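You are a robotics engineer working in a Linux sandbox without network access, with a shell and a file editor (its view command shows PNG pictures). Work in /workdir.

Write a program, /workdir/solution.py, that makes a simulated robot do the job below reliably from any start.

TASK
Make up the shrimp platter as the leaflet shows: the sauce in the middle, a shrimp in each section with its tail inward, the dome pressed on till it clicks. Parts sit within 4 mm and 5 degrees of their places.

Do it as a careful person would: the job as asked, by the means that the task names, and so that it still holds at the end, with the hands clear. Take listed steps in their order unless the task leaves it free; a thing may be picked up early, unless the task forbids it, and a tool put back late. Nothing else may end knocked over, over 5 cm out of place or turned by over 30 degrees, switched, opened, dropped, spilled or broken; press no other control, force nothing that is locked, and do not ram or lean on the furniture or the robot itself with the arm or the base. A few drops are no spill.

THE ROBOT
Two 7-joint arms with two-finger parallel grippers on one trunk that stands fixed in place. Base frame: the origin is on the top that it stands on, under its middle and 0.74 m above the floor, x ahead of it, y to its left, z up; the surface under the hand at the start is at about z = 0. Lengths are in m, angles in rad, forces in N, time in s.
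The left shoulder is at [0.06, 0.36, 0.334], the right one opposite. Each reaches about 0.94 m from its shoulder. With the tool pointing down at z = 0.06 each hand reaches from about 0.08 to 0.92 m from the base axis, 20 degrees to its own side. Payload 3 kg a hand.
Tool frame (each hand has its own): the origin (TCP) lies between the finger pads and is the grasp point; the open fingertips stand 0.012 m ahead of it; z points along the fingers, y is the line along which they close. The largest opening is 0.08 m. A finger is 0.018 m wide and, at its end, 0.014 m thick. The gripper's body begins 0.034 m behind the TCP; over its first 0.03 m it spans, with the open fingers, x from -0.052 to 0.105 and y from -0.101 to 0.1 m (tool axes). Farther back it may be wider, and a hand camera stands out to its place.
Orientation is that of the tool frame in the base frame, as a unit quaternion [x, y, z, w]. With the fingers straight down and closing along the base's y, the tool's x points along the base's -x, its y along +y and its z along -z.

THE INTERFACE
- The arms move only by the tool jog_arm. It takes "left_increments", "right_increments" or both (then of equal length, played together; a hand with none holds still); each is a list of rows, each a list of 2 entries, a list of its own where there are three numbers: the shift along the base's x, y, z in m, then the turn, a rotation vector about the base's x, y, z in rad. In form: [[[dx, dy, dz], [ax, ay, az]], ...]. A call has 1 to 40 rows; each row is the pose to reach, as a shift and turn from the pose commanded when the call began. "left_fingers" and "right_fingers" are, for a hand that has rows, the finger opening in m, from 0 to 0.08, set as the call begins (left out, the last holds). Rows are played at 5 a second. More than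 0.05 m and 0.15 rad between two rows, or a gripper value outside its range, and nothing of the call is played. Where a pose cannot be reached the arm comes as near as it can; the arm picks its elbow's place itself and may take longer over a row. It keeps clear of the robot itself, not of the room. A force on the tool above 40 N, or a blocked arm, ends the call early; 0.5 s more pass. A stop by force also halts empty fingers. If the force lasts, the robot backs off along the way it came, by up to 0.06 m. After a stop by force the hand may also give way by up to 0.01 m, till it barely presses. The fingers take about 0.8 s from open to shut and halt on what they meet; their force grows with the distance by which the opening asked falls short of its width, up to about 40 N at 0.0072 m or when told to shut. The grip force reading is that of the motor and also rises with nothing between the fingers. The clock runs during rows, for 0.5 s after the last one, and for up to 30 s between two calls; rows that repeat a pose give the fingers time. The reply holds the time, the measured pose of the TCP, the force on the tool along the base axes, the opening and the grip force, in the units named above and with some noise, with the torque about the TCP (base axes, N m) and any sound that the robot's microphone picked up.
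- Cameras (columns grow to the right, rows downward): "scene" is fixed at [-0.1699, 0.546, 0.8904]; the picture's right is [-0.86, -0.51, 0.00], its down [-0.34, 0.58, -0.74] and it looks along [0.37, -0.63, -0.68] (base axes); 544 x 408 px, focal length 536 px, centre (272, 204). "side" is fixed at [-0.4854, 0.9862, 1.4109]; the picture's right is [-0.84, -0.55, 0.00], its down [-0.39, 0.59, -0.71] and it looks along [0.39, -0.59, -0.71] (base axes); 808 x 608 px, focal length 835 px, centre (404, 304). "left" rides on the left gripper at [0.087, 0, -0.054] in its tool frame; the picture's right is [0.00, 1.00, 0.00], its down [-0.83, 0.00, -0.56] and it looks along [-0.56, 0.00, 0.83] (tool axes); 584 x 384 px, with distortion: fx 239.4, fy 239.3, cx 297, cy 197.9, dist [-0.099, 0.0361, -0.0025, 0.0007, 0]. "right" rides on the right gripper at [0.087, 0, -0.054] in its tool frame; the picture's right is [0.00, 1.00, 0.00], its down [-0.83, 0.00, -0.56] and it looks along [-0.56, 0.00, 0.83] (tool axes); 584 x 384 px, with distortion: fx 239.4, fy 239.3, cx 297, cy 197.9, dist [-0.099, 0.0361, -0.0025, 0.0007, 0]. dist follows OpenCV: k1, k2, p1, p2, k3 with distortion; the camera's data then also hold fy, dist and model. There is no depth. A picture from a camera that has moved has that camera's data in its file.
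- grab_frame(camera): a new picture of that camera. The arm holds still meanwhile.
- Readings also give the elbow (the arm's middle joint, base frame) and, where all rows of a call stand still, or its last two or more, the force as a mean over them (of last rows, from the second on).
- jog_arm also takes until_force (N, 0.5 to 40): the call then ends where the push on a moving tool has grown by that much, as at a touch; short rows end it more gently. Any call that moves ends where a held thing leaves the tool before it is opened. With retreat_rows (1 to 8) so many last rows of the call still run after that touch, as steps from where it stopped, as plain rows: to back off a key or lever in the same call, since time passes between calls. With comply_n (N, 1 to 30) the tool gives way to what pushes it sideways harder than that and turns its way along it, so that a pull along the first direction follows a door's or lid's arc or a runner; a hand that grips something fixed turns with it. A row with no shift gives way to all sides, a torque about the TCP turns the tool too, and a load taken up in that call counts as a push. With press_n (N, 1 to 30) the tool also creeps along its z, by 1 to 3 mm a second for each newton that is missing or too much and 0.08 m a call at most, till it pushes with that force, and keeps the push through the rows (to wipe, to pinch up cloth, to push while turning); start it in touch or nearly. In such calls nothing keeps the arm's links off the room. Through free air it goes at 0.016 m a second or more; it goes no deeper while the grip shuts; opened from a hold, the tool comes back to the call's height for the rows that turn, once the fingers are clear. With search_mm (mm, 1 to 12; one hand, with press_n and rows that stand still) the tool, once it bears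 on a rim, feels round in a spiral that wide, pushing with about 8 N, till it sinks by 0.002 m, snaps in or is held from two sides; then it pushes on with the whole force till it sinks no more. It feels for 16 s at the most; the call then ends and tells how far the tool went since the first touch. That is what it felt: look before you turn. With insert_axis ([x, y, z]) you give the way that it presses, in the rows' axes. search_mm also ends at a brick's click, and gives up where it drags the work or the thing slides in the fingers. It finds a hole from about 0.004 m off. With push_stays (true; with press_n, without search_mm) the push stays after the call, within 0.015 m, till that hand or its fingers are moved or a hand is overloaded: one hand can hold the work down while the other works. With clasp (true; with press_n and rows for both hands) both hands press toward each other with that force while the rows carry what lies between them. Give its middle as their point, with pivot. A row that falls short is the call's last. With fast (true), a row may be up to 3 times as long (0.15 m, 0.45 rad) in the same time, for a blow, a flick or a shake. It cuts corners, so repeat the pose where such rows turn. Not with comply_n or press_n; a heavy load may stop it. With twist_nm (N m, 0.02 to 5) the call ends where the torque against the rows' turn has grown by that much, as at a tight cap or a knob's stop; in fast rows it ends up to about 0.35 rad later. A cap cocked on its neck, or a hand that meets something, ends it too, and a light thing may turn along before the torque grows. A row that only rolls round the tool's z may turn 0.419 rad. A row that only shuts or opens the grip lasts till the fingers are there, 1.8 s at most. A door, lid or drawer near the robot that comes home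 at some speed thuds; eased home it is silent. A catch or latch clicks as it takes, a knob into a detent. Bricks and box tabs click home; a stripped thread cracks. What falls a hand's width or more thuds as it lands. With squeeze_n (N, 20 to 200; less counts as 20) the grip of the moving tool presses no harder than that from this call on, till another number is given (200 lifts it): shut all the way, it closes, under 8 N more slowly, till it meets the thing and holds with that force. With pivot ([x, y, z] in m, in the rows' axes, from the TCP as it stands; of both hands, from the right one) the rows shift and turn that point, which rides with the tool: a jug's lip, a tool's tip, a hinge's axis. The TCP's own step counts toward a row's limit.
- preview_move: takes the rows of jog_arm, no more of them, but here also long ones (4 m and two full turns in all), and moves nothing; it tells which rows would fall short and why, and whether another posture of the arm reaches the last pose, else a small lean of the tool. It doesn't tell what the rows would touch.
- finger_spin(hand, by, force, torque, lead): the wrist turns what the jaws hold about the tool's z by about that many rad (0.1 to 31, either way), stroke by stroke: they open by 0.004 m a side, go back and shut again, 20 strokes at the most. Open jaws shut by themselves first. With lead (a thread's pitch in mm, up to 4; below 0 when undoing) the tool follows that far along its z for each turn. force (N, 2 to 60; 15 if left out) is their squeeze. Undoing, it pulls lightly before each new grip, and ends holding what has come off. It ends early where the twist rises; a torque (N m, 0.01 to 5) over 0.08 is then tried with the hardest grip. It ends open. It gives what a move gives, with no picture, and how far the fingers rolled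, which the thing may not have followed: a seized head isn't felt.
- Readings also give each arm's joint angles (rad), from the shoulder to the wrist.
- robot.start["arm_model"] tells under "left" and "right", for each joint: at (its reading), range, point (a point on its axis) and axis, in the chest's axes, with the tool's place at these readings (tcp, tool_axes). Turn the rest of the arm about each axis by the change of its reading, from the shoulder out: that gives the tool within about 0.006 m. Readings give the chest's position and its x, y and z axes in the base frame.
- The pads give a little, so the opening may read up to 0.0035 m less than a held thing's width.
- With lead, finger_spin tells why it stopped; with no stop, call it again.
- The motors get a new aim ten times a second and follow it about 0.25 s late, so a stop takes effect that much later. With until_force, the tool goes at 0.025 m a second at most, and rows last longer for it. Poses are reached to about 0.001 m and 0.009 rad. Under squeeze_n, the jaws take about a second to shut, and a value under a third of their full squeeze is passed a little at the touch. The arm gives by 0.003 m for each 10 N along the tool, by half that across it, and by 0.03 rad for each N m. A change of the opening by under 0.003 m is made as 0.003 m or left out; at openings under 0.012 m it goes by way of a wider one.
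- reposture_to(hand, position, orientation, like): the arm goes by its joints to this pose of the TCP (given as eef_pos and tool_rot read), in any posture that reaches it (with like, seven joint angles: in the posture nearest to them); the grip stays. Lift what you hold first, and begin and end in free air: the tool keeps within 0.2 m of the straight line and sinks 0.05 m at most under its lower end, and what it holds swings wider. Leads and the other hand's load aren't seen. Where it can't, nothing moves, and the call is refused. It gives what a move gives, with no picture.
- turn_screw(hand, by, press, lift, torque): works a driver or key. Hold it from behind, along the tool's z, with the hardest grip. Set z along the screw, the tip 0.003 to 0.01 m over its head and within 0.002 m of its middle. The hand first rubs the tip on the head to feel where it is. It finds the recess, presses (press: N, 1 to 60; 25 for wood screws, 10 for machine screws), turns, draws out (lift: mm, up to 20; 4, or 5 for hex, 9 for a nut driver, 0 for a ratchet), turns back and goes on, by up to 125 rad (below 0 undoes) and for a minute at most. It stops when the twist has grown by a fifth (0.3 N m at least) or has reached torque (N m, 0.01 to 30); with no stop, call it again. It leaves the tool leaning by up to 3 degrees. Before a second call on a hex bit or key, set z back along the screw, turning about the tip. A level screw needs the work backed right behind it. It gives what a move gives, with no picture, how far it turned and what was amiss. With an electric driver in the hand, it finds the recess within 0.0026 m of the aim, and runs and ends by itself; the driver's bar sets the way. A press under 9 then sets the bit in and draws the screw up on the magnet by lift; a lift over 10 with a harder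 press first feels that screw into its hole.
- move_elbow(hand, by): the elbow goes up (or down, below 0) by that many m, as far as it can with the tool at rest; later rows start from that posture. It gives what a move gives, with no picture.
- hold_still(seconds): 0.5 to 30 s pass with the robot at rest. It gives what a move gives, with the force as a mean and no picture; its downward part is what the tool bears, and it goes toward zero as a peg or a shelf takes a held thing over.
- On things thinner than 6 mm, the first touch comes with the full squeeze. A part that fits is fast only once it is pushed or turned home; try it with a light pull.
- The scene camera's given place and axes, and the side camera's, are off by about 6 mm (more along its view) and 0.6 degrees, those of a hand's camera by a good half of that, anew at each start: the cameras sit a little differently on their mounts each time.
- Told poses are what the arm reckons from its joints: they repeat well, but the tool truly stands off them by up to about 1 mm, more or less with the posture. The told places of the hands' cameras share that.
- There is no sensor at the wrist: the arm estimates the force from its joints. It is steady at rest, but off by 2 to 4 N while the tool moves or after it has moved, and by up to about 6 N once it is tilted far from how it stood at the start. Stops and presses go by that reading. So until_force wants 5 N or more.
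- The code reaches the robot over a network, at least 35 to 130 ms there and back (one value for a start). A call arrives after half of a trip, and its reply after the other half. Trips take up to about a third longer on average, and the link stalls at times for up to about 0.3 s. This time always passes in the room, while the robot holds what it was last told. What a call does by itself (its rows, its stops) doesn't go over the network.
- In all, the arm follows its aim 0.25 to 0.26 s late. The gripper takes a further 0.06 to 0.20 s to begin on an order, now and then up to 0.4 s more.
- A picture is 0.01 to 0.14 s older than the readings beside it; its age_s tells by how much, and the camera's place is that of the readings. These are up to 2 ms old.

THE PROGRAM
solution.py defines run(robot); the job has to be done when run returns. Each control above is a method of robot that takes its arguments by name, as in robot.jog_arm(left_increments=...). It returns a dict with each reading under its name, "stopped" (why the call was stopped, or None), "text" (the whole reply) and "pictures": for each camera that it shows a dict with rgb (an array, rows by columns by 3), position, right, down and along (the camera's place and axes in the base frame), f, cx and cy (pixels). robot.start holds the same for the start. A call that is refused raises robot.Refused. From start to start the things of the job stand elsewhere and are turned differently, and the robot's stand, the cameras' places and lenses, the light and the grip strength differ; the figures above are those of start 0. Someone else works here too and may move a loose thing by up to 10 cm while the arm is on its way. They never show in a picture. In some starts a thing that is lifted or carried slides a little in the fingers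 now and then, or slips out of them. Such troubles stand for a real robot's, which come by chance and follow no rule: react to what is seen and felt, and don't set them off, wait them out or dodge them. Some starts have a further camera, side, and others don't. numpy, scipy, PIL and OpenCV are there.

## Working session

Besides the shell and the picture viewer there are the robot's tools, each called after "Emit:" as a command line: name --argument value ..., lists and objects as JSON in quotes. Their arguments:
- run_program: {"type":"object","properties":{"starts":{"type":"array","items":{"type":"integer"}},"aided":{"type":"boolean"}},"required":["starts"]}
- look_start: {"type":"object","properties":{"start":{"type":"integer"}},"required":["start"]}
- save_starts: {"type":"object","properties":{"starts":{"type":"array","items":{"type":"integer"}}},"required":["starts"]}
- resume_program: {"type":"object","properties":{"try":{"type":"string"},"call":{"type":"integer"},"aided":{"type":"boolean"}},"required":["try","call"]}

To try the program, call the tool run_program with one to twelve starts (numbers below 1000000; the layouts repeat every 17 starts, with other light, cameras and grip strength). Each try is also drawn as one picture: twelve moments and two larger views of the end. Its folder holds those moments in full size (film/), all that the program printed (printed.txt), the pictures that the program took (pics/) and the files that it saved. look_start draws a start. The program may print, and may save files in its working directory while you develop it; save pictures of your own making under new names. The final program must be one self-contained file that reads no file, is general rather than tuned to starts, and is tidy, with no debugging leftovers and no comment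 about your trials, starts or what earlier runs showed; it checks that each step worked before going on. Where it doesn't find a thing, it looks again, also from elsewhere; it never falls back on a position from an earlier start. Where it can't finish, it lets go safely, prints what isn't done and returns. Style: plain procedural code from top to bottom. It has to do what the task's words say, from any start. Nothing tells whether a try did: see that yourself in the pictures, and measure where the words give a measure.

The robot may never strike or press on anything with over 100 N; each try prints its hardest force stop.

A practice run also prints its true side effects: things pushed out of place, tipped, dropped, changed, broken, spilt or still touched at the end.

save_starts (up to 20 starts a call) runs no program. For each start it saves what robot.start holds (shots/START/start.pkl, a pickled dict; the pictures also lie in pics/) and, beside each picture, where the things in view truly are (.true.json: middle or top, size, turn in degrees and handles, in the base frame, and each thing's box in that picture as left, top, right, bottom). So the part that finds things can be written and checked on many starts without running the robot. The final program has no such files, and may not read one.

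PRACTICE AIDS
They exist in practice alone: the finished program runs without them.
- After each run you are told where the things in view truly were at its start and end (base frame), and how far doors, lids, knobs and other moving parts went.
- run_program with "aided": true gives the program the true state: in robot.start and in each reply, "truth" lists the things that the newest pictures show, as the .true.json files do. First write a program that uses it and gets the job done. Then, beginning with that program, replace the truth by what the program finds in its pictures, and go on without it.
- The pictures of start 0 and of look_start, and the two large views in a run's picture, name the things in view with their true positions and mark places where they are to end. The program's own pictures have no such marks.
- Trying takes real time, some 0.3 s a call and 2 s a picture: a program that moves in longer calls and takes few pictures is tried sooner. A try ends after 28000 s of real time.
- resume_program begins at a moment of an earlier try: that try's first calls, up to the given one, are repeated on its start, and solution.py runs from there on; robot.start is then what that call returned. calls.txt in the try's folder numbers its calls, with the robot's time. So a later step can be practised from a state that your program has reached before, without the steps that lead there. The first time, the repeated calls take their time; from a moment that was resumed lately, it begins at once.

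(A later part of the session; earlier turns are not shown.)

```bash
cd /workdir/dev; cat p5_things.py; sed -n 1,110p p3_see.py
```

```text
# ---------------------------------------------------------------- the things and their places

def grips(use, holds, pitches, follows=(0.26,), tilt=0, flips=(0, np.pi), clearance=0.002):
    """Ways to take a thing. A hold is the point between the pads (mm, in the thing's axes), the direction in which
    they close (degrees), the opening to come with and the width there (mm), and its cost."""
    return [SimpleNamespace(use=use, point=np.array([x, y, z]) / 1000, opening=opening / 1000, width=width / 1000,
                            axes=about('z', np.radians(direction - 90)) @ about('x', tilt) @ pointing_down(flip),
                            pitch=np.radians(pitch), follow=follow, clearance=clearance, cost=cost + abs(pitch) / 12)
            for x, y, z, direction, opening, width, cost in holds
            for flip in flips for pitch in pitches for follow in follows]


def shrimp_grips(use, side):
    """With one finger in its hollow a shrimp is held exactly, and there is room to let go in a section.

    Fingers that point toward its thin tail hold it less well. To take it off the platter the hand tilts, so that the
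    outer finger gets over the rib. Holds on its head or over its length only fetch it from where that can't be done;
    out of a corner, the shut fingers drag it.
    """
    mirror = np.array([1, side, 1, side, 1, 1, 1])
    hollow, low, over_rib = mirror * [[(-3.5, 7, 7, 95, 30, 20, 0)], [(-3.5, 7, 6, 95, 30, 20, 0)],
                                      [(-3.5, 7, 7, 95, 27, 20, 1.5)]]
    head = mirror * [(18, -14, 7, 0, 31, 21, 5.3), (18, -11, 7, 15, 31, 21, 5), (19, -10, 7, 30, 32, 23, 5.3),
                     (21, -9, 7, 45, 33, 24.5, 5.8), (19, -4, 7, 60, 35, 27, 6.3)]
    length = mirror * [(2, -6, 5, 150, 70, 53, 7.5), (4, -4, 5, 135, 68, 51, 7.5), (1, -7, 5, 165, 70, 53, 9)]
    narrow = mirror * [(18, -18, 7, 0, 26, 21, 7), (20, -15, 7, 15, 26, 21, 7), (16, -4, 7, 30, 28, 23, 7),
                       (20, -11, 7, 30, 28, 23, 7), (14, -1, 7, 45, 30, 25, 7), (22, -10, 7, 45, 29, 24, 7),
                       (12, 1, 7, 60, 33, 27.5, 7.5), (13, 1, 7, 75, 36, 31, 8), (9, 0, 5, 120, 55, 48, 10),
                       (10, 1, 5, 135, 57, 51, 10), (-21, -13, 3.5, 0, 19, 13, 10)]
    hooks = mirror * [(-10, -6.5, 18.5, 0, 0, 0, 6), (-8, -10, 18.5, 15, 0, 0, 6), (-11, -3, 18.5, -15, 0, 0, 6)]
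    in_hollow = (grips(use, hollow, (0, -8, 8), (0.26, 0.12, 0))
                 + grips(use, low, (-16, 16), (0.26, 0.12, 0), clearance=0)
                 + grips(use, over_rib, (0, -12, 12), [0.3], tilt=0.1, clearance=-0.001)
                 + grips('fetch', hollow, (-24, 24, -36), (0.26, 0), clearance=0))
    for grip in in_hollow:
        toward_tail = -(grip.axes @ about('y', -grip.pitch))[0, 2]
        grip.cost += 15 * max(0, toward_tail - 0.18)
    return (in_hollow + grips('fetch', [*head, *length], (0, -12, 12, -24, 24, -36), (0.26, 0), clearance=0.0005)
            + grips('fetch', narrow, (0, -15, 15), (0.26, 0), clearance=0)
            + grips('drag', hooks, [30], [0], flips=[np.pi * (side < 0)]))


def columns_of(shape):
    rings, middles = shape.rings, shape.rings.mean(1)
    return np.c_[middles[:, :2], rings[..., 2].max(1), norm(rings[:, 0] - middles, axis=1) + 0.001,
                 np.ptp(rings[..., 2], axis=1) / 2]


# For each kind: how it is spotted and fitted, the share of its outline that must show, the lean up to which it counts
# as level, the height at which it is carried, by how much and with what force at most the fingers squeeze it, its
# upright columns (x, y, top, radius, height of the rounding at the top), and its grips.
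A_SHRIMP = SimpleNamespace(
    name='shrimp', side=1, spot=spot_shrimps, shapes=[SHRIMP], free=FREE, share=0.63, level=0.16, radius=0.034,
    middle=0.008, carried=0.052, squeeze=0.007, force=20, columns=columns_of(SHRIMP), grips=shrimp_grips('place', 1))
AN_UPTURNED_SHRIMP = SimpleNamespace(**{**vars(A_SHRIMP), **dict(
    side=-1, shapes=[UPTURNED], level=0, columns=columns_of(UPTURNED),
    grips=shrimp_grips('fetch', -1) + grips('turn', [(18, 14, 7, 0, 31, 21, -2)], (25, 20), flips=[0]))})
A_CUP = SimpleNamespace(
    name='sauce cup', spot=spot_cup, shapes=[CUP_LID], free=ROUND, share=0.63, level=0.06, radius=0.04,
    middle=0.018, carried=0.04, squeeze=0.004, force=20, columns=np.array([[0, 0, 0.038, 0.03, 0]]),
    grips=grips('place', [(0, 0, 20, turn, 76, 55, 0) for turn in range(0, 180, 20)], (0, -15, 15, -30)))
A_DOME = SimpleNamespace(
    name='dome', spot=spot_dome, shapes=[DOME_RIM, DOME_KNOB], free=ROUND, share=0.42, level=0.02, radius=0.135,
    middle=0.042, carried=0.055, squeeze=0.008, force=200,
    columns=np.array([[0, 0, 0.066, 0.132, 0], [0, 0, 0.086, 0.018, 0]]),
    grips=grips('place', [(0, 0, 71, turn, 56, 28, 0) for turn in range(0, 180, 30)], (0, -8, -16, 8)))


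def things(job):
    return [job.cup, job.dome] + job.shrimps


def middle(thing):
    return placed(thing.pose, thing.kind.middle * UP)


def sections(job):
    """The poses in which the shrimps are to lie: head outward, tail inward."""
    return [level_pose(job.platter[:3] + about('z', yaw) @ [0.0865, 0.002, 0], 0.007, yaw)
            for yaw in job.platter[3] + np.arange(8) * np.pi / 4]


def off_centre(job, thing):
    return norm(middle(thing)[:2] - job.platter[:2])


def cup_is_in(job):
    return off_centre(job, job.cup) < 0.0028 and lean_of(job.cup.pose) < 0.06 and job.cup.pose[2] < 0.011


def shrimp_is_in(job, shrimp):
    return shrimp.measured and shrimp.kind is A_SHRIMP and lean_of(shrimp.pose) < 0.07 and any(
        norm(middle(shrimp)[:2] - place[:2]) < 0.0025 and abs(wrap(shrimp.pose[3] - place[3])) < 0.055
        for place in sections(job))


def free_sections(job, shrimp):
    return [place for place in sections(job)
            if all(norm(other.pose[:2] - place[:2]) > 0.045 for other in job.shrimps if other is not shrimp)]


def ground(job, xy, without):
    """The height of what lies at these places, leaving out one thing."""
    local = xy - job.platter[:2]
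    radius = norm(local, axis=-1)
    rib = abs(wrap(np.arctan2(local[..., 1], local[..., 0]) - job.platter[3] - np.pi / 8, np.pi / 4)) * radius < 0.003
    height = np.select([radius < 0.027, radius < 0.034, radius < 0.115, radius < 0.122, radius < 0.136],
                       [0.007, 0.02, 0.007 + 0.006 * rib, 0.024, 0.014], 0.008 * on_board(job.board, xy, 0.002))
    for thing in things(job):
        if thing is not without:
            tops, (radii, rounding) = placed(thing.pose, thing.kind.columns[:, :3]), thing.kind.columns[:, 3:].T
            inward = np.maximum(1 - ((xy[..., None, :] - tops[:, :2]) ** 2).sum(-1) / radii ** 2, 0)
            height = np.maximum(height, ((tops[:, 2] - rounding * (1 - np.sqrt(inward))) * (inward > 0)).max(-1))
    return height


def ground_under(job, thing, kind, pose):
    return ground(job, placed(pose, kind.columns[:, :3])[:, :2], thing)


def fit_thing(job, pictures, thing, guess, reaches=(12, 8, 5, 3, 2)):
    """Fits a thing's outline from a guess: share, kind and pose. One that lies level is set on what is under it.

    A shrimp that was only spotted may lie the other side up.
    """
    ways = [(guess.kind, guess.pose)]
    if guess.kind.name == 'shrimp' and not guess.measured:
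        ways.append((AN_UPTURNED_SHRIMP if guess.kind is A_SHRIMP else A_SHRIMP, guess.pose + [0, 0, 0, np.pi, 0, 0]))
    pose, share, kind, start = max(((*fit(pictures, kind.shapes, start, kind.free, reaches), kind, start)
                                    for kind, start in ways), key=lambda entry: entry[1])
    flat, under = [entry for entry in kind.free if entry in FLAT], ground_under(job, thing, kind, pose)
    rest = under[abs(under - pose[2]).argmin()]
    if lean_of(pose) < kind.level * (1 if np.ptp(under) == 0 else 0.5) and abs(rest - pose[2]) < 0.004:
        pose, share = fit(pictures, kind.shapes, level_pose(pose, rest, pose[3]), flat, (4, 2))
    elif kind is A_SHRIMP and share < 0.8:
        level, level_share = fit(pictures, kind.shapes, level_pose(start, under.min(), start[3]), flat, reaches)
        if level_share > share - 0.07 and (ground_under(job, thing, kind, level) == under.min()).all():
            pose, share = level, level_share
    if kind.name == 'shrimp':
        body = placed(pose, kind.shapes[0].rings.mean(1))[None]
        share *= min(1, max(pixels(picture.free, project(picture, body)).mean() for picture in pictures) / 0.6)
    likely = -0.008 < pose[2] < under.max() + 0.015 + 0.03 * (kind is A_DOME) and lean_of(pose) < 1
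    return share * likely, kind, pose


def without_others(job, pictures, shrimp=None):
    """The pictures with the cup and the measured shrimps masked out: they hide the edges of a shrimp beside them."""
    others = [job.cup] + [other for other in job.shrimps if other.measured and other is not shrimp]
    masked = []
    for picture in pictures:
        free = np.ones_like(picture.free)
        for other in others:
            rings = project(picture, placed(other.pose, other.kind.shapes[0].rings)).round().astype(np.int32)
            for pair in zip(rings, rings[1:]):
                cv2.fillConvexPoly(free, cv2.convexHull(np.concatenate(pair)), 0)
        masked.append(SimpleNamespace(**{**vars(picture), 'free': picture.free * cv2.erode(free, np.ones((7, 7)))}))
    return masked


def locate(job, pictures, thing):
    """Finds a thing anew in close pictures, where it was or near by."""
    if thing.kind.name == 'shrimp':
        pictures = without_others(job, pictures, thing)
    found = [fit_thing(job, pictures, thing, thing)]
    if found[0][0] < 0.78:
        cells = grid(thing.pose[:2], [0.11 + thing.kind.radius] * 2, TABLE_CELL)
        others = [other for other in job.shrimps + [job.cup] if other is not thing and thing.kind.name == 'shrimp']
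        found += [fit_thing(job, pictures, thing, guess) for guess in thing.kind.spot(job, pictures, cells)
                  if all(norm((guess.pose - other.pose)[:2]) > 0.022 for other in others)]
    share, kind, pose = max(found, key=lambda entry: entry[0])
    thing.measured = share > kind.share
    if not thing.measured:
        raise Trouble(f'the {kind.name} is not where it was seen')
    thing.kind, thing.pose = kind, pose


def locate_platter(job, pictures):
    """Checks that the platter still stands where it did; views from several sides refine its place."""
    pose, share = fit(pictures, [PLATTER], job.platter, ACROSS, (5, 3, 2))
    if share < 0.3 or norm(pose[:2] - job.platter[:2]) > 0.006:
        raise Trouble('the platter is not where it was seen')
    if len(pictures) > 1:
        job.platter = pose


def look_at_platter(job, hand):
    toward = np.arctan2(*(job.platter[:3] - shoulder(hand))[1::-1])
    pictures = []
    for turn, pitch, height in ((-1.4, -0.35, 0.25), (0, -0.45, 0.21), (1.4, -0.35, 0.25)):
        camera = job.platter[:3] + about('z', toward + turn) @ [-0.015 - 0.12 * height, 0, height]
        pictures += look_from(job, hand, camera, toward + turn, pitch)
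    return pictures


def check_platter(job, pictures):
    """Measures the platter and all that lies on it; the later searches are for shrimps that touch others."""
    if not pictures:
        raise Trouble('no view of the platter can be had')
    locate_platter(job, pictures)
    job.platter[3] = section_angle(pictures, job.platter)
    if off_centre(job, job.cup) < 0.13:
        locate(job, pictures, job.cup)
    elsewhere, job.shrimps = [shrimp for shrimp in job.shrimps if off_centre(job, shrimp) > 0.12], []
    cells = grid(job.platter[:2], (0.18, 0.18), TABLE_CELL)
    for least in (0.85, 0.55, 0.55):
        for shrimp in spot_shrimps(job, without_others(job, pictures), cells, least):
            if 0.02 < off_centre(job, shrimp) < 0.14 and len(job.shrimps) < 8:
                share, shrimp.kind, shrimp.pose = fit_thing(job, without_others(job, pictures), shrimp, shrimp)
                shrimp.measured = share > shrimp.kind.share
                job.shrimps += [shrimp] * int(shrimp.measured)
    job.shrimps += [shrimp for shrimp in elsewhere
                    if all(norm((shrimp.pose - other.pose)[:2]) > 0.015 for other in job.shrimps)]
    del job.shrimps[8:]


def look_over_table(job):
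    """Finds the leaflet and the dome in wide views, which it returns; each time it looks from other places."""
    views = (0.38, 0.1, 0.45, 0, -0.35), (0.34, 0.46, 0.45, 0, -0.35), (0.2, 0.15, 0.4, -0.5, -0.6)
    pictures = []
    for hand, side in SIDE.items():
        for x, y, z, yaw, pitch in views:
            change = job.random.uniform(-1, 1, 4) * [0.03, 0.05, 0.02, 0.25] * (job.looks > 0)
            pictures += look_from(job, hand, [x, y * side, z] + change[:3], yaw * side + change[3], pitch)
    job.looks += 1
    job.leaflet = find_leaflet(job, pictures) or job.leaflet
    guesses = spot_dome(job, pictures, TABLE) + [job.dome] * (job.dome is not None)
    pose, share = max((fit(pictures, A_DOME.shapes, guess.pose, ROUND) for guess in guesses),
                      key=lambda entry: entry[1], default=(None, 0))
    if share < 0.48:
        raise Trouble('the dome is not seen')
    on_the_table = lean_of(pose) < 0.04 and pose[2] < 0.01
    job.dome = SimpleNamespace(kind=A_DOME, pose=level_pose(pose) if on_the_table else pose)
    return pictures


def find_the_rest(job, pictures):
    """Finds the platter, the board, the cup and the shrimps."""
    job.platter = spot_platter(job, pictures)
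    job.board = find_board(job, pictures) or job.board
    cups = [cup for cup in spot_cup(job, pictures, TABLE)
            if max(cup.score, fit(pictures, [CUP_LID], cup.pose, ROUND)[1]) > 0.8]
    if not (cups and job.board):
        raise Trouble('the sauce cup or the cutting board is not seen')
    job.cup = cups[0]
    close = look_at_platter(job, 'right') + look_at_platter(job, 'left')
    job.platter = calibrate(job, pictures + close, job.platter)
    job.shrimps, spots = [], spot_shrimps(job, pictures, TABLE, 0.6, 0.8)
    for spot in spots:
        share, spot.kind, spot.pose = fit_thing(job, pictures, spot, spot, (4, 3, 2))
        spot.score += share
    job.shrimps = sorted((spot for spot in spots if spot.score > 1.3), key=lambda spot: -spot.score)
    check_platter(job, close)
    job.clutter = find_clutter(job, pictures)


# ---------------------------------------------------------------- pictures and outlines

def circles(*rings):
    """Level rings, one for each (radius, height)."""
    angle = np.linspace(0, 2 * np.pi, 72, endpoint=False)
    return np.array([np.c_[r * np.cos(angle), r * np.sin(angle), np.full(72, z)] for r, z in rings])


def shrimp_rings():
    """Cross-sections from head to tail: inner x, y, outer x, y, height of the middle, half thickness (mm)."""
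    cuts = np.array([[8.4, -13.5, 24.8, -19.4, 7.4, 7.9], [7.7, -11.2, 28.3, -10.4, 8.2, 9.2],
                     [7.4, -6.1, 26, 2, 8.2, 8.8], [5.9, -3.1, 20.5, 10.3, 8.1, 8.5],
                     [1.3, 0.8, 10.8, 17.2, 7.7, 8.4], [-2.3, 1.8, -1, 18.5, 7, 7.5],
                     [-6, 1.8, -9.2, 16.6, 6.4, 6.6], [-10.9, -0.1, -18.1, 10.8, 5.7, 5.8],
                     [-14.1, -2, -21.6, 5.1, 4.6, 4.7], [-16.5, -5.3, -24.6, -3.4, 4, 3.4],
                     [-15.5, -9.4, -27.8, -12.1, 4.2, 2.4], [-14.7, -13.9, -27, -17.5, 2.2, 0.9]]) / 1000
    inner, outer = cuts[:, None, [0, 1, 4]], cuts[:, None, [2, 3, 4]]
    angle = np.linspace(0, 2 * np.pi, 24, endpoint=False)[:, None]
    return (inner + outer) / 2 + (outer - inner) / 2 * np.cos(angle) + cuts[:, 5, None, None] * np.sin(angle) * UP


# A shape is a chain of rings, with the tone in which it stands out and the least step of that tone at its edge.
# Its pose is x, y, z of the middle of its foot, the turn about its own axis, and its lean about x and y.
SHRIMP = SimpleNamespace(rings=shrimp_rings(), tone='pink', step=0.04)
UPTURNED = SimpleNamespace(rings=SHRIMP.rings * [1, -1, -1] + 0.016 * UP, tone='pink', step=0.04)
PLATTER = SimpleNamespace(rings=circles((0.120, 0), (0.134, 0.014), (0.120, 0.024)), tone='blue', step=0.15)
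CUP_LID = SimpleNamespace(rings=circles((0.0277, 0.0363), (0.0277, 0.0368)), tone='white', step=0.1)
DOME_RIM = SimpleNamespace(rings=circles((0.130, 0), (0.130, 0.007)), tone='white', step=0.04)
DOME_KNOB = SimpleNamespace(rings=circles((0.013, 0.066), (0.015, 0.084)), tone='white', step=0.06)
# The entries of a pose that a fit may change.
ACROSS, FLAT, ROUND, FREE = [0, 1], [0, 1, 3], [0, 1, 2, 4, 5], [0, 1, 2, 3, 4, 5]


def axes_of(pose):
    return Rotation.from_rotvec([pose[4], pose[5], 0]).as_matrix() @ about('z', pose[3])


def placed(pose, points):
    return pose[:3] + np.asarray(points) @ axes_of(pose).T


def lean_of(pose):
    return norm(pose[4:])


def read_picture(job, hand, shot):
    """A picture with its tones against the table's wood, and a mask of the part that the hand doesn't hide."""
    rgb = cv2.GaussianBlur(shot['rgb'].astype(np.float32), (0, 0), 0.7)
    log = np.log(rgb + 6)
    if hand not in job.wood:
        yellow = (log[..., 0] - log[..., 2])[:260]
        job.wood[hand] = np.median(log[:260][yellow > np.percentile(yellow, 65)], 0)
    red, green, blue = np.moveaxis(log - job.wood[hand], 2, 0)
    red += np.clip((rgb[..., 0] - 235) / 15, 0, 1) * np.maximum(green - red, 0)  # red is the first to burn out
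    p, R = tool_pose(job, hand)
    picture = SimpleNamespace(
        mount=job.mount[hand], position=p + R @ CAMERA_ON_TOOL, axes=R @ CAMERA_AXES,
        focal=np.array([shot['f'], shot.get('fy', shot['f'])]), centre=np.array([shot['cx'], shot['cy']]) - 0.5,
        dist=shot.get('dist', np.zeros(5)), rgb=rgb, white=log.min(2) - job.wood[hand].min(), blue=blue - red,
        pink=red - 1.5 * green + 0.5 * blue, free=np.zeros(rgb.shape[:2], np.float32))
    picture.free[3:-3, 3:-3] = 1
    half = job.now[hand + '_finger_gap'] / 2
    parts = [[[x, s * (half + y), z] for x in (-0.013, 0.013)
              for y, z in ((-0.004, 0.015), (0.017, 0.015), (-0.004, -0.034), (0.04, -0.034))] for s in (-1, 1)]
    parts += [[[x, y, z] for x in (-0.02, 0.03) for y in (edge, edge + 0.04) for z in (-0.032, -0.06)]
              for edge in (-0.08, -0.04, 0, 0.04)]
    for part in parts:
        corners = project(picture, p + np.array(part) @ R.T)
        cv2.fillConvexPoly(picture.free, cv2.convexHull(corners.round().astype(np.int32)), 0)
    return picture


def take_picture(job, hand):
    command(job, 'hold_still', seconds=0.5)
    return read_picture(job, hand, job.robot.grab_frame(camera=hand)['pictures'][hand])


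def look_from(job, hand, camera, yaw, pitch):
    """A list with a picture from this place of the camera; it is empty if the arm can't get there."""
    R = pointing_down(yaw, pitch)
    cost, q = easiest_posture(job, hand, camera - R @ CAMERA_ON_TOOL, R)
    if cost > 6:
        return []
    travel(job, hand, q)
    if job.now[hand + '_finger_gap'] < 0.07:
        set_fingers(job, hand, 0.08)
    return [take_picture(job, hand)]


def project(picture, P):
    """Pixel places of points; picture.mount tells how the camera truly sits, as a shift and a turn."""
    local = (P - picture.position) @ picture.axes - picture.mount[:3]
    local = local @ Rotation.from_rotvec(picture.mount[3:]).as_matrix()
    xy = local[..., :2] / np.maximum(local[..., 2:], 0.01)
    x, y = xy[..., 0], xy[..., 1]
    k1, k2, p1, p2, k3 = picture.dist
    r2 = np.minimum(x * x + y * y, 4)
    gain = 1 + r2 * (k1 + r2 * (k2 + r2 * k3))
    bent = np.stack([x * gain + 2 * p1 * x * y + p2 * (r2 + 2 * x * x),
                     y * gain + 2 * p2 * x * y + p1 * (r2 + 2 * y * y)], -1)
    return np.clip(picture.centre + picture.focal * bent, -3000, 3000)


def pixels(image, uv):
    uv = uv.astype(np.float32)
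    return cv2.remap(image, uv[..., 0], uv[..., 1], cv2.INTER_LINEAR)


def outline(picture, shape, pose):
    """Points of a shape that lie on its outline in the picture, with their pixel places and outward normals."""
```

```bash
cd /workdir/dev; cat x1.py; tail -30 ../solution.py; cat dbg.py
```

```text
def run(robot):
    job = SimpleNamespace(robot=robot, now=robot.start)
    hand = min(SIDE, key=lambda h: tool_pose(job, h)[0][2])
    for k in range(22):
        command(job, 'jog_arm', **{hand + '_increments': [[[0, 0, -0.0007], [0, 0, 0]]] * 2})
        print('%.1f' % (tool_pose(job, hand)[0][2] * 1000), job.now[hand + '_force'], job.now.get('heard', ''), job.now['stopped'] or '', end=' | ')
        if job.now[hand + '_force'][2] > 30: break
        swing(job, other, PARKED[best])


def travel(job, hand, q):
    make_room(job, hand, [q])
    swing(job, hand, q)


def go_to(job, hand, p, R, q, opening=None):
    """Brings the tool to a pose in free air; q is a posture at or near that pose."""
    if abs(q - joints(job, hand)).max() > 0.3:
        travel(job, hand, q)
    if slide(job, hand, p, R, opening=opening) > 0.008 or job.now['stopped']:
        raise Trouble(job.now['stopped'] or 'the arm falls short')


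def draw_back(job, hand, by):
    """Moves the tool back along its fingers."""
    p, R = tool_pose(job, hand)
    slide(job, hand, p - by * R[:, 2], R, step=0.012)



def run(robot):
    job = SimpleNamespace(robot=robot, now=robot.start)
    hand = min(SIDE, key=lambda h: tool_pose(job, h)[0][2])
    for k in range(22):
        command(job, 'jog_arm', **{hand + '_increments': [[[0, 0, -0.0007], [0, 0, 0]]] * 2})
        print('%.1f' % (tool_pose(job, hand)[0][2] * 1000), job.now[hand + '_force'], job.now.get('heard', ''), job.now['stopped'] or '', end=' | ')
        if job.now[hand + '_force'][2] > 30: break


# ======== development logging only
import pickle, time, traceback, builtins
ROUNDS = 9
LOG = open('log.txt', 'w'); NPIC = [0]; JOB = [None]; NCALL = [0]
np.set_printoptions(precision=1, suppress=True, linewidth=200)
def log(*a):
    builtins.print('[%d]' % NCALL[0], *a, file=LOG, flush=True)
def print(*a):
    builtins.print(*a); log('PRINT', *a)
def true_of(job, thing):
    T = [o for o in job.truth if {'shrimp': 'cooked', 'sauce cup': 'cocktail', 'dome': 'dome'}[thing.kind.name] in o['name']]
    if not T: return ''
    o = min(T, key=lambda o: norm(o['centre'] - middle(thing)))
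    return 'err %s yaw %.1f tilt %d' % ((middle(thing) - o['centre']) * 1000, wrap(np.degrees(thing.pose[3]) - o['yaw'], 360) if thing.kind is A_SHRIMP else 0, o['tilt'])
def show(pose): return '(%.4f %.4f %.4f y%.1f l%.1f)' % (*pose[:3], np.degrees(wrap(pose[3])), np.degrees(lean_of(pose)))
_command = command
def command(job, control, **a):
    JOB[0] = job; NCALL[0] += 1
    try: r = _command(job, control, **a)
    except job.robot.Refused as e:
        NCALL[0] -= 1; log('  REFUSED', control, str(e)[:110], np.array(a.get('like', []))); raise
    snd = r.get('heard', ''); st = r['stopped'] or ''
    if (st and 'as much as was asked' not in st) or snd or (st and a.get('until_force') != 5): log('  STOP', control, st[:80], repr(snd), {k: v for k, v in a.items() if 'increments' not in k and k not in ('position', 'orientation', 'like')})
    if 'press_n' in a: log(' press z', [round(r[h + '_eef_pos'][2] * 1000, 1) for h in SIDE], [r[h + '_force'] for h in SIDE])
    return r
_read = read_picture
def read_picture(job, hand, shot):
    p = _read(job, hand, shot); p.n = NPIC[0]; NPIC[0] += 1; return p
def take_picture(job, hand):
    command(job, 'hold_still', seconds=0.5); NCALL[0] += 1
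    r = job.robot.grab_frame(camera=hand); job.truth = r.get('truth', [])
    r['now'] = {k: v for k, v in job.now.items() if k not in ('pictures', 'truth', 'arm_model')}
    shot = r['pictures'][hand]; raw = shot['rgb']; shot['rgb'] = cv2.imencode('.png', raw)[1]
    r['state'] = {k: getattr(job, k, None) for k in ('mount', 'wood', 'platter', 'leaflet', 'board')}; r['held'] = job.held and (job.held.inside, job.held.thing.kind.name, job.held.thing.kind is AN_UPTURNED_SHRIMP)
    pickle.dump(r, open('p%03d.pkl' % NPIC[0], 'wb')); shot['rgb'] = raw
    return read_picture(job, hand, shot)
_fit = fit; LAST = [0]
def fit(pictures, shapes, pose, free, reaches=(8, 5, 3, 2)):
    r = _fit(pictures, shapes, pose, free, reaches); LAST[:] = r[1], r[0]; return r
_ft = fit_thing; BEST = [0]
def fit_thing(*a):
    r = _ft(*a); BEST[0] = max(BEST[0], r[0]); return r
_locate = locate
def locate(job, pictures, thing):
    b = thing.pose; BEST[0] = 0
    try: _locate(job, pictures, thing)
    finally:
        rel = ''
        if off_centre(job, thing) < 0.13:
            s = min(sections(job), key=lambda s: norm(s[:2] - thing.pose[:2])) if thing.kind is A_SHRIMP else job.platter
            rel = 'REL %s %.1f' % ((middle(thing) - s[:3])[:2] @ about('z', s[3])[:2, :2] * 1000, np.degrees(wrap(thing.pose[3] - s[3])) * (thing.kind is A_SHRIMP))
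        log(' locate', thing.kind.name + 'UP' * (thing.kind is AN_UPTURNED_SHRIMP), 'pic', [p.n for p in pictures], show(thing.pose), 'moved %.1f share %.2f' % (norm(b[:3] - thing.pose[:3]) * 1000, BEST[0]), true_of(job, thing) if len(pictures) == 1 else '', rel)
_lp = locate_platter
def locate_platter(job, pictures):
    b = job.platter
    try: _lp(job, pictures)
    finally: log(' platter pic', [p.n for p in pictures], show(job.platter), (job.platter - b)[:2] * 1000, 'share %.2f' % LAST[0])
_fh = follow_hold
def follow_hold(job, picture=None):
    _fh(job); b = job.held.thing.pose; t = job.held.thing
    if picture is not None:
        m = middle(t); pre = true_of(job, t); _fh(job, picture); R = tool_pose(job, job.held.hand)[1]
        seen = SimpleNamespace(kind=t.kind, pose=t.pose); d = shift_of(t.kind, seen.pose, b)
        log(' in hand pic', picture.n, t.kind.name, 'shift %.1f' % (d * 1000), 'APPLIED' * int(d > 0.0025), 'lean %.1f share %.2f' % (np.degrees(lean_of(seen.pose)), LAST[0]), 'gap %.1f' % (job.now[job.held.hand + '_finger_gap'] * 1000), '| before', pre, '| seen', true_of(job, seen))
_cg = choose_grip
def choose_grip(job, thing, onward, tried):
    t = time.process_time(); hand, g, q = _cg(job, thing, onward, tried); p, R, c = grip_place(job, thing, g)
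    log('choose', thing.kind.name, show(thing.pose), hand, g.use, g.point * 1000, 'op %.0f dir %.0f pitch %.0f follow %.2f cost %.1f rise %.1f t %.1f' % (g.opening * 1000, np.degrees(np.arctan2(g.axes[1, 1], g.axes[0, 1])), np.degrees(g.pitch), g.follow, c, 1000 * (p - tool_for(thing.pose, g)[0])[2], time.process_time() - t), q)
    return hand, g, q
_fd = feel_down
def feel_down(job, hand, p, R):
    s = _fd(job, hand, p, R); log(' feel %.1f' % (s * 1000), (tool_pose(job, hand)[0] - p) @ R * 1000, 'z %.1f' % (tool_pose(job, hand)[0][2] * 1000), 'F', np.array(job.now[hand + '_force'])); return s
_sl = slide
def slide(job, hand, p, R, *a, **k):
    s = _sl(job, hand, p, R, *a, **k)
    if s > 0.005 and not job.now['stopped']: log('  SHORT %.1f' % (s * 1000), [l[:200] for l in job.now['text'].split('\n') if ': [' not in l and len(l) > 40])
    return s
_sf = set_fingers
def set_fingers(job, hand, o, **k):
    g = _sf(job, hand, o, **k); log(' fingers %.1f -> %.1f  %.0f N' % (o * 1000, g * 1000, job.now[hand + '_gripper_force'])); return g
_lw = level_way
def level_way(job, *a):
    r = _lw(job, *a)
    if job.held and (r[0] > 1): log('  way cost %.1f' % r[0], len(r[1] or []))
    return r
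_ir = in_reach
def in_reach(job, hand, p, R):
    NCALL[0] += 1; ok = _ir(job, hand, p, R)
    if not ok: log(' NOT IN REACH', job.robot.preview_move(**rows_to(job, hand, p, R, 0.01))['text'][:300]); NCALL[0] += 1
    return ok
_sv = find_the_rest
def find_the_rest(job, pictures):
    log('survey'); _sv(job, pictures)
    log(' found', len(job.shrimps), 'upturned', sum(s.kind is not A_SHRIMP for s in job.shrimps), 'platter', show(job.platter), 'board', job.board.middle * 1000, job.board.half * 2000, 'mount', job.mount['left'] * 1000, job.mount['right'] * 1000)
def verdict(job):
    T = job.truth; P = [o for o in T if 'blue shrimp' in o['name']]
    if not P: return
    c = np.array(P[0]['centre']); out = []
    for o in T:
        d = np.array(o['centre']) - c
        if 'cooked' in o['name']:
            a = np.radians(P[0]['yaw']) + np.round((np.arctan2(d[1], d[0]) - np.radians(P[0]['yaw'])) / (np.pi / 4)) * np.pi / 4
            e = (d @ about('z', a) - [0.0867, 0.002, 0.003]) * 1000
            out.append('%.1f/%d/%d' % (norm(e), wrap(o['yaw'] - np.degrees(a), 360), o['tilt']))
        elif 'cocktail' in o['name'] or 'dome' in o['name']: out.append('%s %.1f z%d' % (o['name'][-4:], norm(d[:2]) * 1000, o['centre'][2] * 1000))
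    print('VERDICT', ' '.join(out))
_rh = raise_hands
def raise_hands(job):
    if job.now['time'] < 1: return _rh(job)
    for hand in SIDE:
        if tool_pose(job, hand)[0][2] < 0.14: draw_back(job, hand, 0.1)
_fw = find_way
def find_way(job, hand, goal):
    t = time.process_time(); w = _fw(job, hand, goal)
    if len(w) > 2: log('  VIAS', len(w) - 1, 't %.1f' % (time.process_time() - t), goal)
    return w
_run = run
def run(robot):
    t = time.process_time()
    try: _run(robot)
    except Exception: print(traceback.format_exc()[-900:])
    job = JOB[0]
    if getattr(job, 'truth', None): verdict(job)
    pickle.dump({k: getattr(job, k, None) for k in ('platter',)}, open('end.pkl', 'wb'))
    print('calls', NCALL[0], 'pics', NPIC[0], 'time %.0f cpu %.0f' % (job.now['time'], time.process_time() - t))
_lift = lift
def lift(job):
    try: _lift(job)
    finally: log(' lifted gap %.1f %.0f N' % (job.now[job.held.hand + '_finger_gap'] * 1000, job.now[job.held.hand + '_gripper_force']))
```

Emit:
resume_program --try "045_start413" --call 378

```text
start 413: the program ran to its end; ended at 553 s after 16 calls; force stops 0; side effects: ring dome is still touched; picture: runs/050_start413/film.png
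truly, at the start (base frame, m): blue shrimp platter middle [0.365, 0.148, 0.012], turned -93.0 degrees; cocktail sauce cup middle [0.44, -0.102, 0.026], turned 82.0 degrees; cooked shrimp middle [0.449, -0.325, 0.008], turned 2.0 degrees; cooked shrimp middle [0.258, -0.175, 0.016], turned -113.0 degrees; cooked shrimp middle [0.238, -0.262, 0.016], turned -65.0 degrees; cooked shrimp middle [0.302, -0.052, 0.016], turned -96.0 degrees; cooked shrimp middle [0.344, -0.157, 0.016], turned 11.0 degrees; cooked shrimp middle [0.338, -0.273, 0.016], turned 83.0 degrees; cooked shrimp middle [0.194, -0.07, 0.014], turned -31.0 degrees; cooked shrimp middle [0.451, -0.207, 0.016], turned -18.0 degrees; clear platter dome middle [0.327, 0.444, 0.042], turned -85.0 degrees; shrimp platter leaflet middle [0.643, -0.197, 0.133], turned -88.0 degrees; chicken piece middle [0.367, -0.36, 0.02], turned -97.0 degrees; chicken piece middle [0.367, -0.421, 0.02], turned -71.0 degrees; celery piece middle [0.306, -0.36, 0.017], turned -75.0 degrees; blue cutting board middle [0.344, -0.159, 0.004], turned -89.0 degrees
truly, at the end (base frame, m): blue shrimp platter middle [0.365, 0.147, 0.012], turned -93.0 degrees; cocktail sauce cup middle [0.366, 0.149, 0.025], turned -98.0 degrees; cooked shrimp middle [0.306, 0.21, 0.015], turned 131.0 degrees; cooked shrimp middle [0.429, 0.209, 0.015], turned 42.0 degrees; cooked shrimp middle [0.367, 0.236, 0.015], turned 87.0 degrees; cooked shrimp middle [0.453, 0.146, 0.015], turned -4.0 degrees; cooked shrimp middle [0.425, 0.086, 0.015], turned -48.0 degrees; cooked shrimp middle [0.303, 0.088, 0.015], turned -137.0 degrees; cooked shrimp middle [0.28, 0.15, 0.015], turned 177.0 degrees; cooked shrimp middle [0.363, 0.062, 0.015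], turned -94.0 degrees; clear platter dome middle [0.365, 0.147, 0.056], turned -84.0 degrees; blue cutting board middle [0.344, -0.159, 0.004], turned -89.0 degrees; shrimp platter leaflet middle [0.643, -0.197, 0.133], turned -88.0 degrees
95.2 [1.2, 0.3, -1.2]   | 94.8 [0.8, 0.7, 1.4]   | 94.7 [0.4, 0.8, 2.4]   | 94.7 [-0.9, 1.1, 6.5]   | 94.7 [-0.5, 1.2, 6.4]   | 94.6 [0.8, 0.4, 8.8]   | 94.6 [-0.3, 0.6, 12.2]   | 94.6 [-0.2, 0.5, 12.2]   | 94.5 [-1.1, 1.1, 15.6]   | 93.7 [-2.6, 2.2, 16.6] snap  | 93.7 [-2.7, 1.8, 16.9]   | 93.7 [-3.4, 4.9, 20.5]   | 93.7 [-4.5, 5.4, 23.7]   | 93.6 [-4.4, 5.4, 24.1]   | 93.6 [-5.5, 5.7, 27.4]   | 93.6 [-6.5, 6.3, 30.3]   |
```

```bash
cd /workdir/dev; W=190 ./lg 046_start411 640 1200 "choose\|PRINT\|STOP\|SHORT\|REFUSED\|found\|REACH\|lifted\|locate" | head -90; grep -h "STOP" ../runs/04*/log.txt | grep -o "'[a-z ,]*'" | sort | uniq -c
```

```text
[646] LS [99] (0.270 0.288 0.007 y87.9) moved 0.4 share 0.98 err [ 0. -0.8 0. ] yaw -0.1 REL [ 0.5 -0.6] -0.4
[646] CH (0.180 0.200 0.007 y-177.2) right place op 27 dir -85 pitch -12 follow 0.30 cost 5.2 rise 1.4 [1. 0.6 0.3 2. 0. 0.8 1.2]
[651] LS [100] (0.181 0.200 0.007 y-177.3) moved 0.2 share 0.82 err [-0.9 0.6 0. ] yaw -0.3 REL [1.1 1.3] 4.5
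[654] LS [101] (0.180 0.200 0.007 y-177.1) moved 0.2 share 0.84 err [-1.1 0.7 0. ] yaw -0.1 REL [1.3 1.2] 4.6
[659] lifted gap 19.6 19 N
[669] LS [103] (0.180 0.200 0.007 y-177.7) moved 3.2 share 0.84 err [-1.3 -0. 0. ] yaw 0.3 REL [1.5 1.9] 4.1
[669] CH (0.180 0.200 0.007 y-177.7) right place op 27 dir -85 pitch -12 follow 0.30 cost 5.2 rise 1.4 [1. 0.5 0.3 2. 0. 0.8 1.2]
[672] LS [104] (0.180 0.200 0.007 y-177.6) moved 0.1 share 0.84 err [-1.4 0. 0. ] yaw 0.4 REL [1.6 1.9] 4.1
[675] LS [105] (0.180 0.200 0.007 y-177.6) moved 0.2 share 0.83 err [-1.4 0.2 0. ] yaw 0.4 REL [1.6 1.7] 4.1
[680] STOP jog_arm stopped in row 5 (right hand): the held thing left the tool
[680] lifted gap 15.3 0 N
[681] PRINT the shrimp has slipped out of the fingers
[742] locate sauce cup pic [112, 113, 114, 115, 116, 117] (0.268 0.199 0.007 y0.0) moved 1.1 share 0.90 REL [-0.8 -1.9] 0.0
[742] found 8 upturned 1 platter (0.268 0.201 0.000 y-1.7) board [ 307. -159.] [278. 254.] mount [ 1.3 -1.6 3.9 0.4 5. -2.7] [ 1.5 1. 2.2 1.5 -3.6 2.7]
[742] CH (0.205 0.262 0.007 y132.4) right place op 27 dir 95 pitch 0 follow 0.30 cost 1.5 rise 0.0 [ 1.2 0.6 0.2 1.8 -0.1 0.8 -1. ]
[750] LS [118] (0.207 0.262 0.007 y132.4) moved 1.6 share 0.99 err [1.2 0. 0. ] yaw -0.6 REL [-0.1 1.5] -0.9
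[753] LS [119] (0.207 0.262 0.007 y132.4) moved 0.1 share 0.97 err [1.3 0.1 0. ] yaw -0.6 REL [-0.1 1.3] -0.9
[758] lifted gap 19.6 20 N
[768] LS [121] (0.207 0.263 0.007 y133.9) moved 1.1 share 0.98 err [1.4 0.3 0. ] yaw -1.1 REL [0.7 0.5] 0.7
[768] CH (0.182 0.172 0.010 y-179.6 l23.8) right fetch [-21. 13. 3.5] op 19 dir 0 pitch 15 follow 0.00 cost 14.9 rise 1.5 [ 1.3 0.4 -0. 2.1 -0. 0.7 -0.2]
[773] locate shrimpUP pic [122] (0.182 0.172 0.009 y-178.9 l21.5) moved 0.9 share 0.96 err [0.6 0.8 1.1] yaw 0.0 tilt 158 REL [-84.5 -28.3] -0.0
[773] CH (0.182 0.172 0.009 y-178.9 l21.5) right fetch [18. 18. 7.] op 26 dir 0 pitch 15 cost 18.3 rise 3.2 [ 1.2 0.4 0.2 2.2 0. 0.7 -0.2]
[776] locate shrimpUP pic [123] (0.183 0.173 0.008 y-179.4 l21.3) moved 1.8 share 0.92 err [ 0.6 1.6 -0.5] yaw 0.0 tilt 158 REL [-84.5 -27.5] -0.0
[776] locate shrimpUP pic [122, 123] (0.182 0.173 0.008 y-178.9 l21.4) moved 1.0 share 0.94 REL [-84.7 -27.9] -0.0
[776] CH (0.182 0.173 0.008 y-178.9 l21.4) right fetch [-21. 13. 3.5] op 19 dir 0 pitch 15 follow 0.00 cost 22.5 rise 3.3 [ 1.4 0.4 -0.1 2.1 -0. 0.7 -0.3]
[779] locate shrimpUP pic [124] (0.183 0.172 0.009 y-178.8 l21.6) moved 1.2 share 0.93 err [0.8 0.5 1.3] yaw 0.0 tilt 158 REL [-84.3 -28.6] -0.0
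[779] locate shrimpUP pic [122, 123, 124] (0.182 0.173 0.008 y-178.8 l21.4) moved 1.2 share 0.94 REL [-84.6 -27.9] -0.0
[782] locate shrimpUP pic [125] (0.183 0.172 0.010 y-178.8 l20.8) moved 1.5 share 0.85 err [0.9 0.2 1.6] yaw 0.0 tilt 158 REL [-84.2 -28.9] -0.0
[782] locate shrimpUP pic [122, 123, 124, 125] (0.182 0.173 0.009 y-178.8 l21.3) moved 1.3 share 0.92 REL [-84.6 -28. ] -0.0
[787] STOP jog_arm stopped in row 5 (right hand): the held thing left the tool
[787] lifted gap 7.0 0 N
[787] PRINT the shrimp has slipped out of the fingers
[848] locate sauce cup pic [132, 133, 134, 135, 136, 137] (0.268 0.199 0.007 y0.0) moved 1.1 share 0.93 REL [-0.9 -1.9] 0.0
[848] found 8 upturned 1 platter (0.269 0.201 0.000 y-1.7) board [ 307. -159.] [254. 278.] mount [ 1.3 -1.7 3.9 0.3 5. -3.1] [ 1.9 1.1 2.1 1.6 -4.6 3. ]
[848] CH (0.224 0.243 0.010 y-4.4 l13.0) right fetch [20. 15. 7.] op 26 dir 165 pitch 0 cost 7.0 rise 0.0 [1.2 0.5 0.1 2.1 0. 0.3 0. ]
[856] locate shrimpUP pic [138] (0.224 0.239 0.012 y-3.7 l7.2) moved 4.5 share 0.84 err [-0.9 -3. 4. ] yaw 0.0 tilt 165 REL [-46.1 36.1] -0.0
[856] CH (0.224 0.239 0.012 y-3.7 l7.2) right fetch [-3.5 -7. 7. ] op 27 dir -95 pitch 12 follow 0.30 cost 6.1 rise 1.5 [ 1. 0.6 0.3 2. -0. 0.7 -1.7]
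[860] locate shrimpUP pic [139] (0.227 0.244 0.012 y-4.7 l14.4) moved 5.3 share 0.97 err [1.7 0.6 3.7] yaw 0.0 tilt 165 REL [-43.5 39.8] -0.0
[860] locate shrimpUP pic [138, 139] (0.225 0.245 0.008 y-3.5 l16.8) moved 3.8 share 0.88 REL [-45.4 40. ] -0.0
[860] CH (0.225 0.245 0.008 y-3.5 l16.8) right fetch [20. 15. 7.] op 26 dir -15 pitch 0 cost 7.0 rise 0.0 [ 1.2 0.5 0.1 2.1 0. 0.2 -3.1]
[865] locate shrimpUP pic [140] (0.225 0.245 0.010 y-5.1 l17.0) moved 2.3 share 0.97 err [-0.5 1.5 2.5] yaw 0.0 tilt 165 REL [-45.8 40.6] -0.0
[865] locate shrimpUP pic [138, 139, 140] (0.224 0.245 0.008 y-5.2 l15.2) moved 2.2 share 0.91 REL [-45.8 40.1] -0.0
[868] locate shrimpUP pic [141] (0.228 0.251 0.019 y-7.5 l16.1) moved 13.0 share 0.69 err [ 1.8 7.2 11.6] yaw 0.0 tilt 165 REL [-43.6 46.4] -0.0
[868] CH (0.228 0.251 0.019 y-7.5 l16.1) right fetch [-3.5 -7. 7. ] op 30 dir -95 pitch 0 cost 0.2 rise 0.2 [ 1.6 0.5 -0.2 2.2 0. 0.2 -1.5]
[873] locate shrimpUP pic [142] (0.225 0.240 0.024 y7.1 l43.4) moved 11.4 share 0.86 err [ 5.8 -2. 13.9] yaw 0.0 tilt 165 REL [-39.4 37.3] 0.0
[873] CH (0.225 0.240 0.024 y7.1 l43.4) right fetch [-21. 13. 3.5] op 19 dir 180 pitch 0 cost 21.0 rise 0.0 [ 0.7 0.6 0.6 2. 0. 0.6 -0.5]
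[878] locate shrimpUP pic [143] (0.224 0.237 0.020 y2.2 l20.7) moved 5.0 share 0.91 err [ 1.4 -6.2 11.7] yaw 0.0 tilt 165 REL [-43.7 32.9] 0.0
[878] locate shrimpUP pic [142, 143] (0.224 0.245 0.007 y-4.2 l14.6) moved 14.9 share 0.98 REL [-45.9 40.8] -0.0
[878] CH (0.224 0.245 0.007 y-4.2 l14.6) right fetch [20. 15. 7.] op 26 dir -15 pitch 0 cost 8.2 rise 0.8 [ 1.2 0.5 0.1 2.1 0. 0.3 -3.1]
[883] locate shrimpUP pic [144] (0.225 0.246 0.013 y-5.9 l17.1) moved 6.0 share 0.98 err [0.1 2.7 5. ] yaw 0.0 tilt 165 REL [-45.3 41.8] -0.0
[883] locate shrimpUP pic [142, 143, 144] (0.224 0.245 0.009 y-5.8 l14.5) moved 4.7 share 0.94 REL [-45.8 40.1] -0.0
[883] CH (0.224 0.245 0.009 y-5.8 l14.5) right fetch [18. 18. 7.] op 26 dir 0 pitch 0 follow 0.00 cost 8.3 rise 0.8 [ 1.2 0.5 0.1 2.1 -0. 0.3 -3.4]
[886] locate shrimpUP pic [145] (0.225 0.245 0.009 y-2.2 l20.5) moved 0.9 share 0.89 err [-0.4 0.6 1.3] yaw 0.0 tilt 165 REL [-45.7 39.7] -0.0
[886] locate shrimpUP pic [142, 143, 144, 145] (0.224 0.245 0.009 y-5.8 l16.0) moved 0.7 share 0.93 REL [-45.8 40.1] -0.0
[886] PRINT the shrimp does not lie still
[942] locate sauce cup pic [152, 153, 154, 155, 156, 157] (0.268 0.199 0.007 y0.0) moved 1.0 share 0.92 REL [-0.9 -1.8] 0.0
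[942] found 8 upturned 1 platter (0.268 0.201 0.000 y-1.7) board [ 307. -160.] [252. 278.] mount [ 1.6 -2. 3.9 -0.1 4.1 -3.1] [ 1.7 1.4 2.3 2.8 -3.6 3.4]
[942] CH (0.224 0.244 0.010 y-5.2 l12.0) right fetch [18. 18. 7.] op 26 dir 180 pitch 0 follow 0.00 cost 7.9 rise 0.6 [ 1.2 0.5 0.1 2.1 -0. 0.4 -0.2]
[949] locate shrimpUP pic [158] (0.226 0.241 0.009 y-1.0 l7.8) moved 3.3 share 0.89 err [ 0.4 -1.2 1.7] yaw 0.0 tilt 165 REL [-44.7 37.8] 0.0
[949] CH (0.226 0.241 0.009 y-1.0 l7.8) right fetch [20. 15. 7.] op 26 dir 165 pitch 0 follow 0.00 cost 7.6 rise 0.0 [ 1.3 0.6 -0. 2. 0. 0.5 -0. ]
[952] locate shrimpUP pic [159] (0.225 0.240 0.011 y-3.3 l9.7) moved 2.2 share 0.93 err [-0.4 -2.3 3.5] yaw 0.0 tilt 165 REL [-45.4 36.6] -0.0
[952] locate shrimpUP pic [158, 159] (0.225 0.241 0.010 y-3.8 l9.5) moved 2.2 share 0.88 REL [-45.3 37.9] -0.0
[955] locate shrimpUP pic [160] (0.224 0.243 0.012 y-1.7 l24.2) moved 3.6 share 0.74 err [-0.5 -1.8 4.2] yaw 0.0 tilt 165 REL [-45.6 37.2] 0.0
[955] locate shrimpUP pic [158, 159, 160] (0.225 0.243 0.010 y-4.5 l12.6) moved 2.9 share 0.85 REL [-45.6 38.7] -0.0
[955] CH (0.225 0.243 0.010 y-4.5 l12.6) right fetch [18. 18. 7.] op 26 dir 180 pitch 0 follow 0.00 cost 8.3 rise 0.7 [ 1.2 0.5 0.1 2.1 0. 0.3 -0.2]
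[958] locate shrimpUP pic [161] (0.226 0.241 0.009 y-1.2 l8.3) moved 2.2 share 0.88 err [ 0.5 -1. 1.2] yaw 0.0 tilt 165 REL [-44.7 38. ] 0.0
[958] locate shrimpUP pic [158, 159, 160, 161] (0.226 0.242 0.008 y-2.7 l10.6) moved 1.3 share 0.87 REL [-44.9 38.7] -0.0
[958] CH (0.226 0.242 0.008 y-2.7 l10.6) right fetch [20. 15. 7.] op 26 dir 165 pitch 0 follow 0.00 cost 8.5 rise 0.0 [ 1.3 0.5 0. 2. -0. 0.5 0. ]
[961] locate shrimpUP pic [162] (0.225 0.240 0.011 y-3.6 l9.4) moved 4.2 share 0.88 err [-0.7 -2.4 3.6] yaw 0.0 tilt 165 REL [-45.7 36.6] -0.0
[961] locate shrimpUP pic [159, 160, 161, 162] (0.225 0.242 0.009 y-3.8 l10.3) moved 3.1 share 0.84 REL [-45.3 38.3] -0.0
[964] locate shrimpUP pic [163] (0.221 0.233 0.020 y-5.9 l4.8) moved 14.9 share 0.77 err [-3.6 -8.9 12.6] yaw 0.0 tilt 165 REL [-48.5 30. ] -0.0
[964] CH (0.221 0.233 0.020 y-5.9 l4.8) right fetch [-3.5 -7. 7. ] op 30 dir -95 pitch 0 cost 0.0 rise 0.0 [ 1.2 0.5 0.1 2.1 0. 0.5 -1.7]
[968] locate shrimpUP pic [164] (0.227 0.239 0.008 y19.7 l7.7) moved 15.5 share 0.77 err [ 3. -1.1 -0.1] yaw 0.0 tilt 165 REL [-42.1 38. ] 0.0
[968] PRINT the shrimps do not come to lie in their places
[1026] locate sauce cup pic [171, 172, 173, 174, 175, 176] (0.268 0.199 0.007 y0.0) moved 1.1 share 0.91 REL [-0.9 -2. ] 0.0
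[1026] found 8 upturned 1 platter (0.269 0.201 0.000 y-2.0) board [ 307. -159.] [278. 254.] mount [ 1.5 -1.8 3.9 0.2 4.4 -2.8] [ 1.6 1. 2.2 1.1 -3. 3.1]
[1026] PRINT the shrimps do not come to lie in their places
[1073] locate sauce cup pic [183, 184, 185, 186, 187, 188] (0.268 0.199 0.007 y0.0) moved 1.0 share 0.93 REL [-0.9 -1.9] 0.0
[1073] found 8 upturned 1 platter (0.269 0.201 0.000 y-1.7) board [ 308. -160.] [276. 252.] mount [ 1.3 -1.5 4. 1. 5. -3.4] [ 2. 1.4 2.2 2.8 -4.6 3.8]
[1073] PRINT the shrimps do not come to lie in their places
[1125] locate sauce cup pic [195, 196, 197, 198, 199, 200] (0.268 0.199 0.007 y0.0) moved 1.1 share 0.90 REL [-0.9 -1.9] 0.0
[1125] found 8 upturned 1 platter (0.269 0.201 0.000 y-2.0) board [ 307. -160.] [278. 252.] mount [ 1.2 -1.7 3.9 -0. 5.1 -3.5] [ 1.8 1.1 2.2 1.8 -4.2 3.7]
[1125] PRINT the shrimps do not come to lie in their places
[1173] locate sauce cup pic [207, 208, 209, 210, 211, 212] (0.268 0.199 0.007 y0.0) moved 1.1 share 0.90 REL [-0.8 -1.9] 0.0
[1173] found 8 upturned 1 platter (0.268 0.201 0.000 y-1.7) board [ 307. -160.] [252. 278.] mount [ 1.5 -1.7 3.9 0.4 4.1 -2.3] [ 1.7 0.9 2.2 1.2 -3.5 3.5]
[1173] PRINT the shrimps do not come to lie in their places
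     11 ''
      2 'hand'
      1 'left'
      1 'right'
     13 'snap'
```

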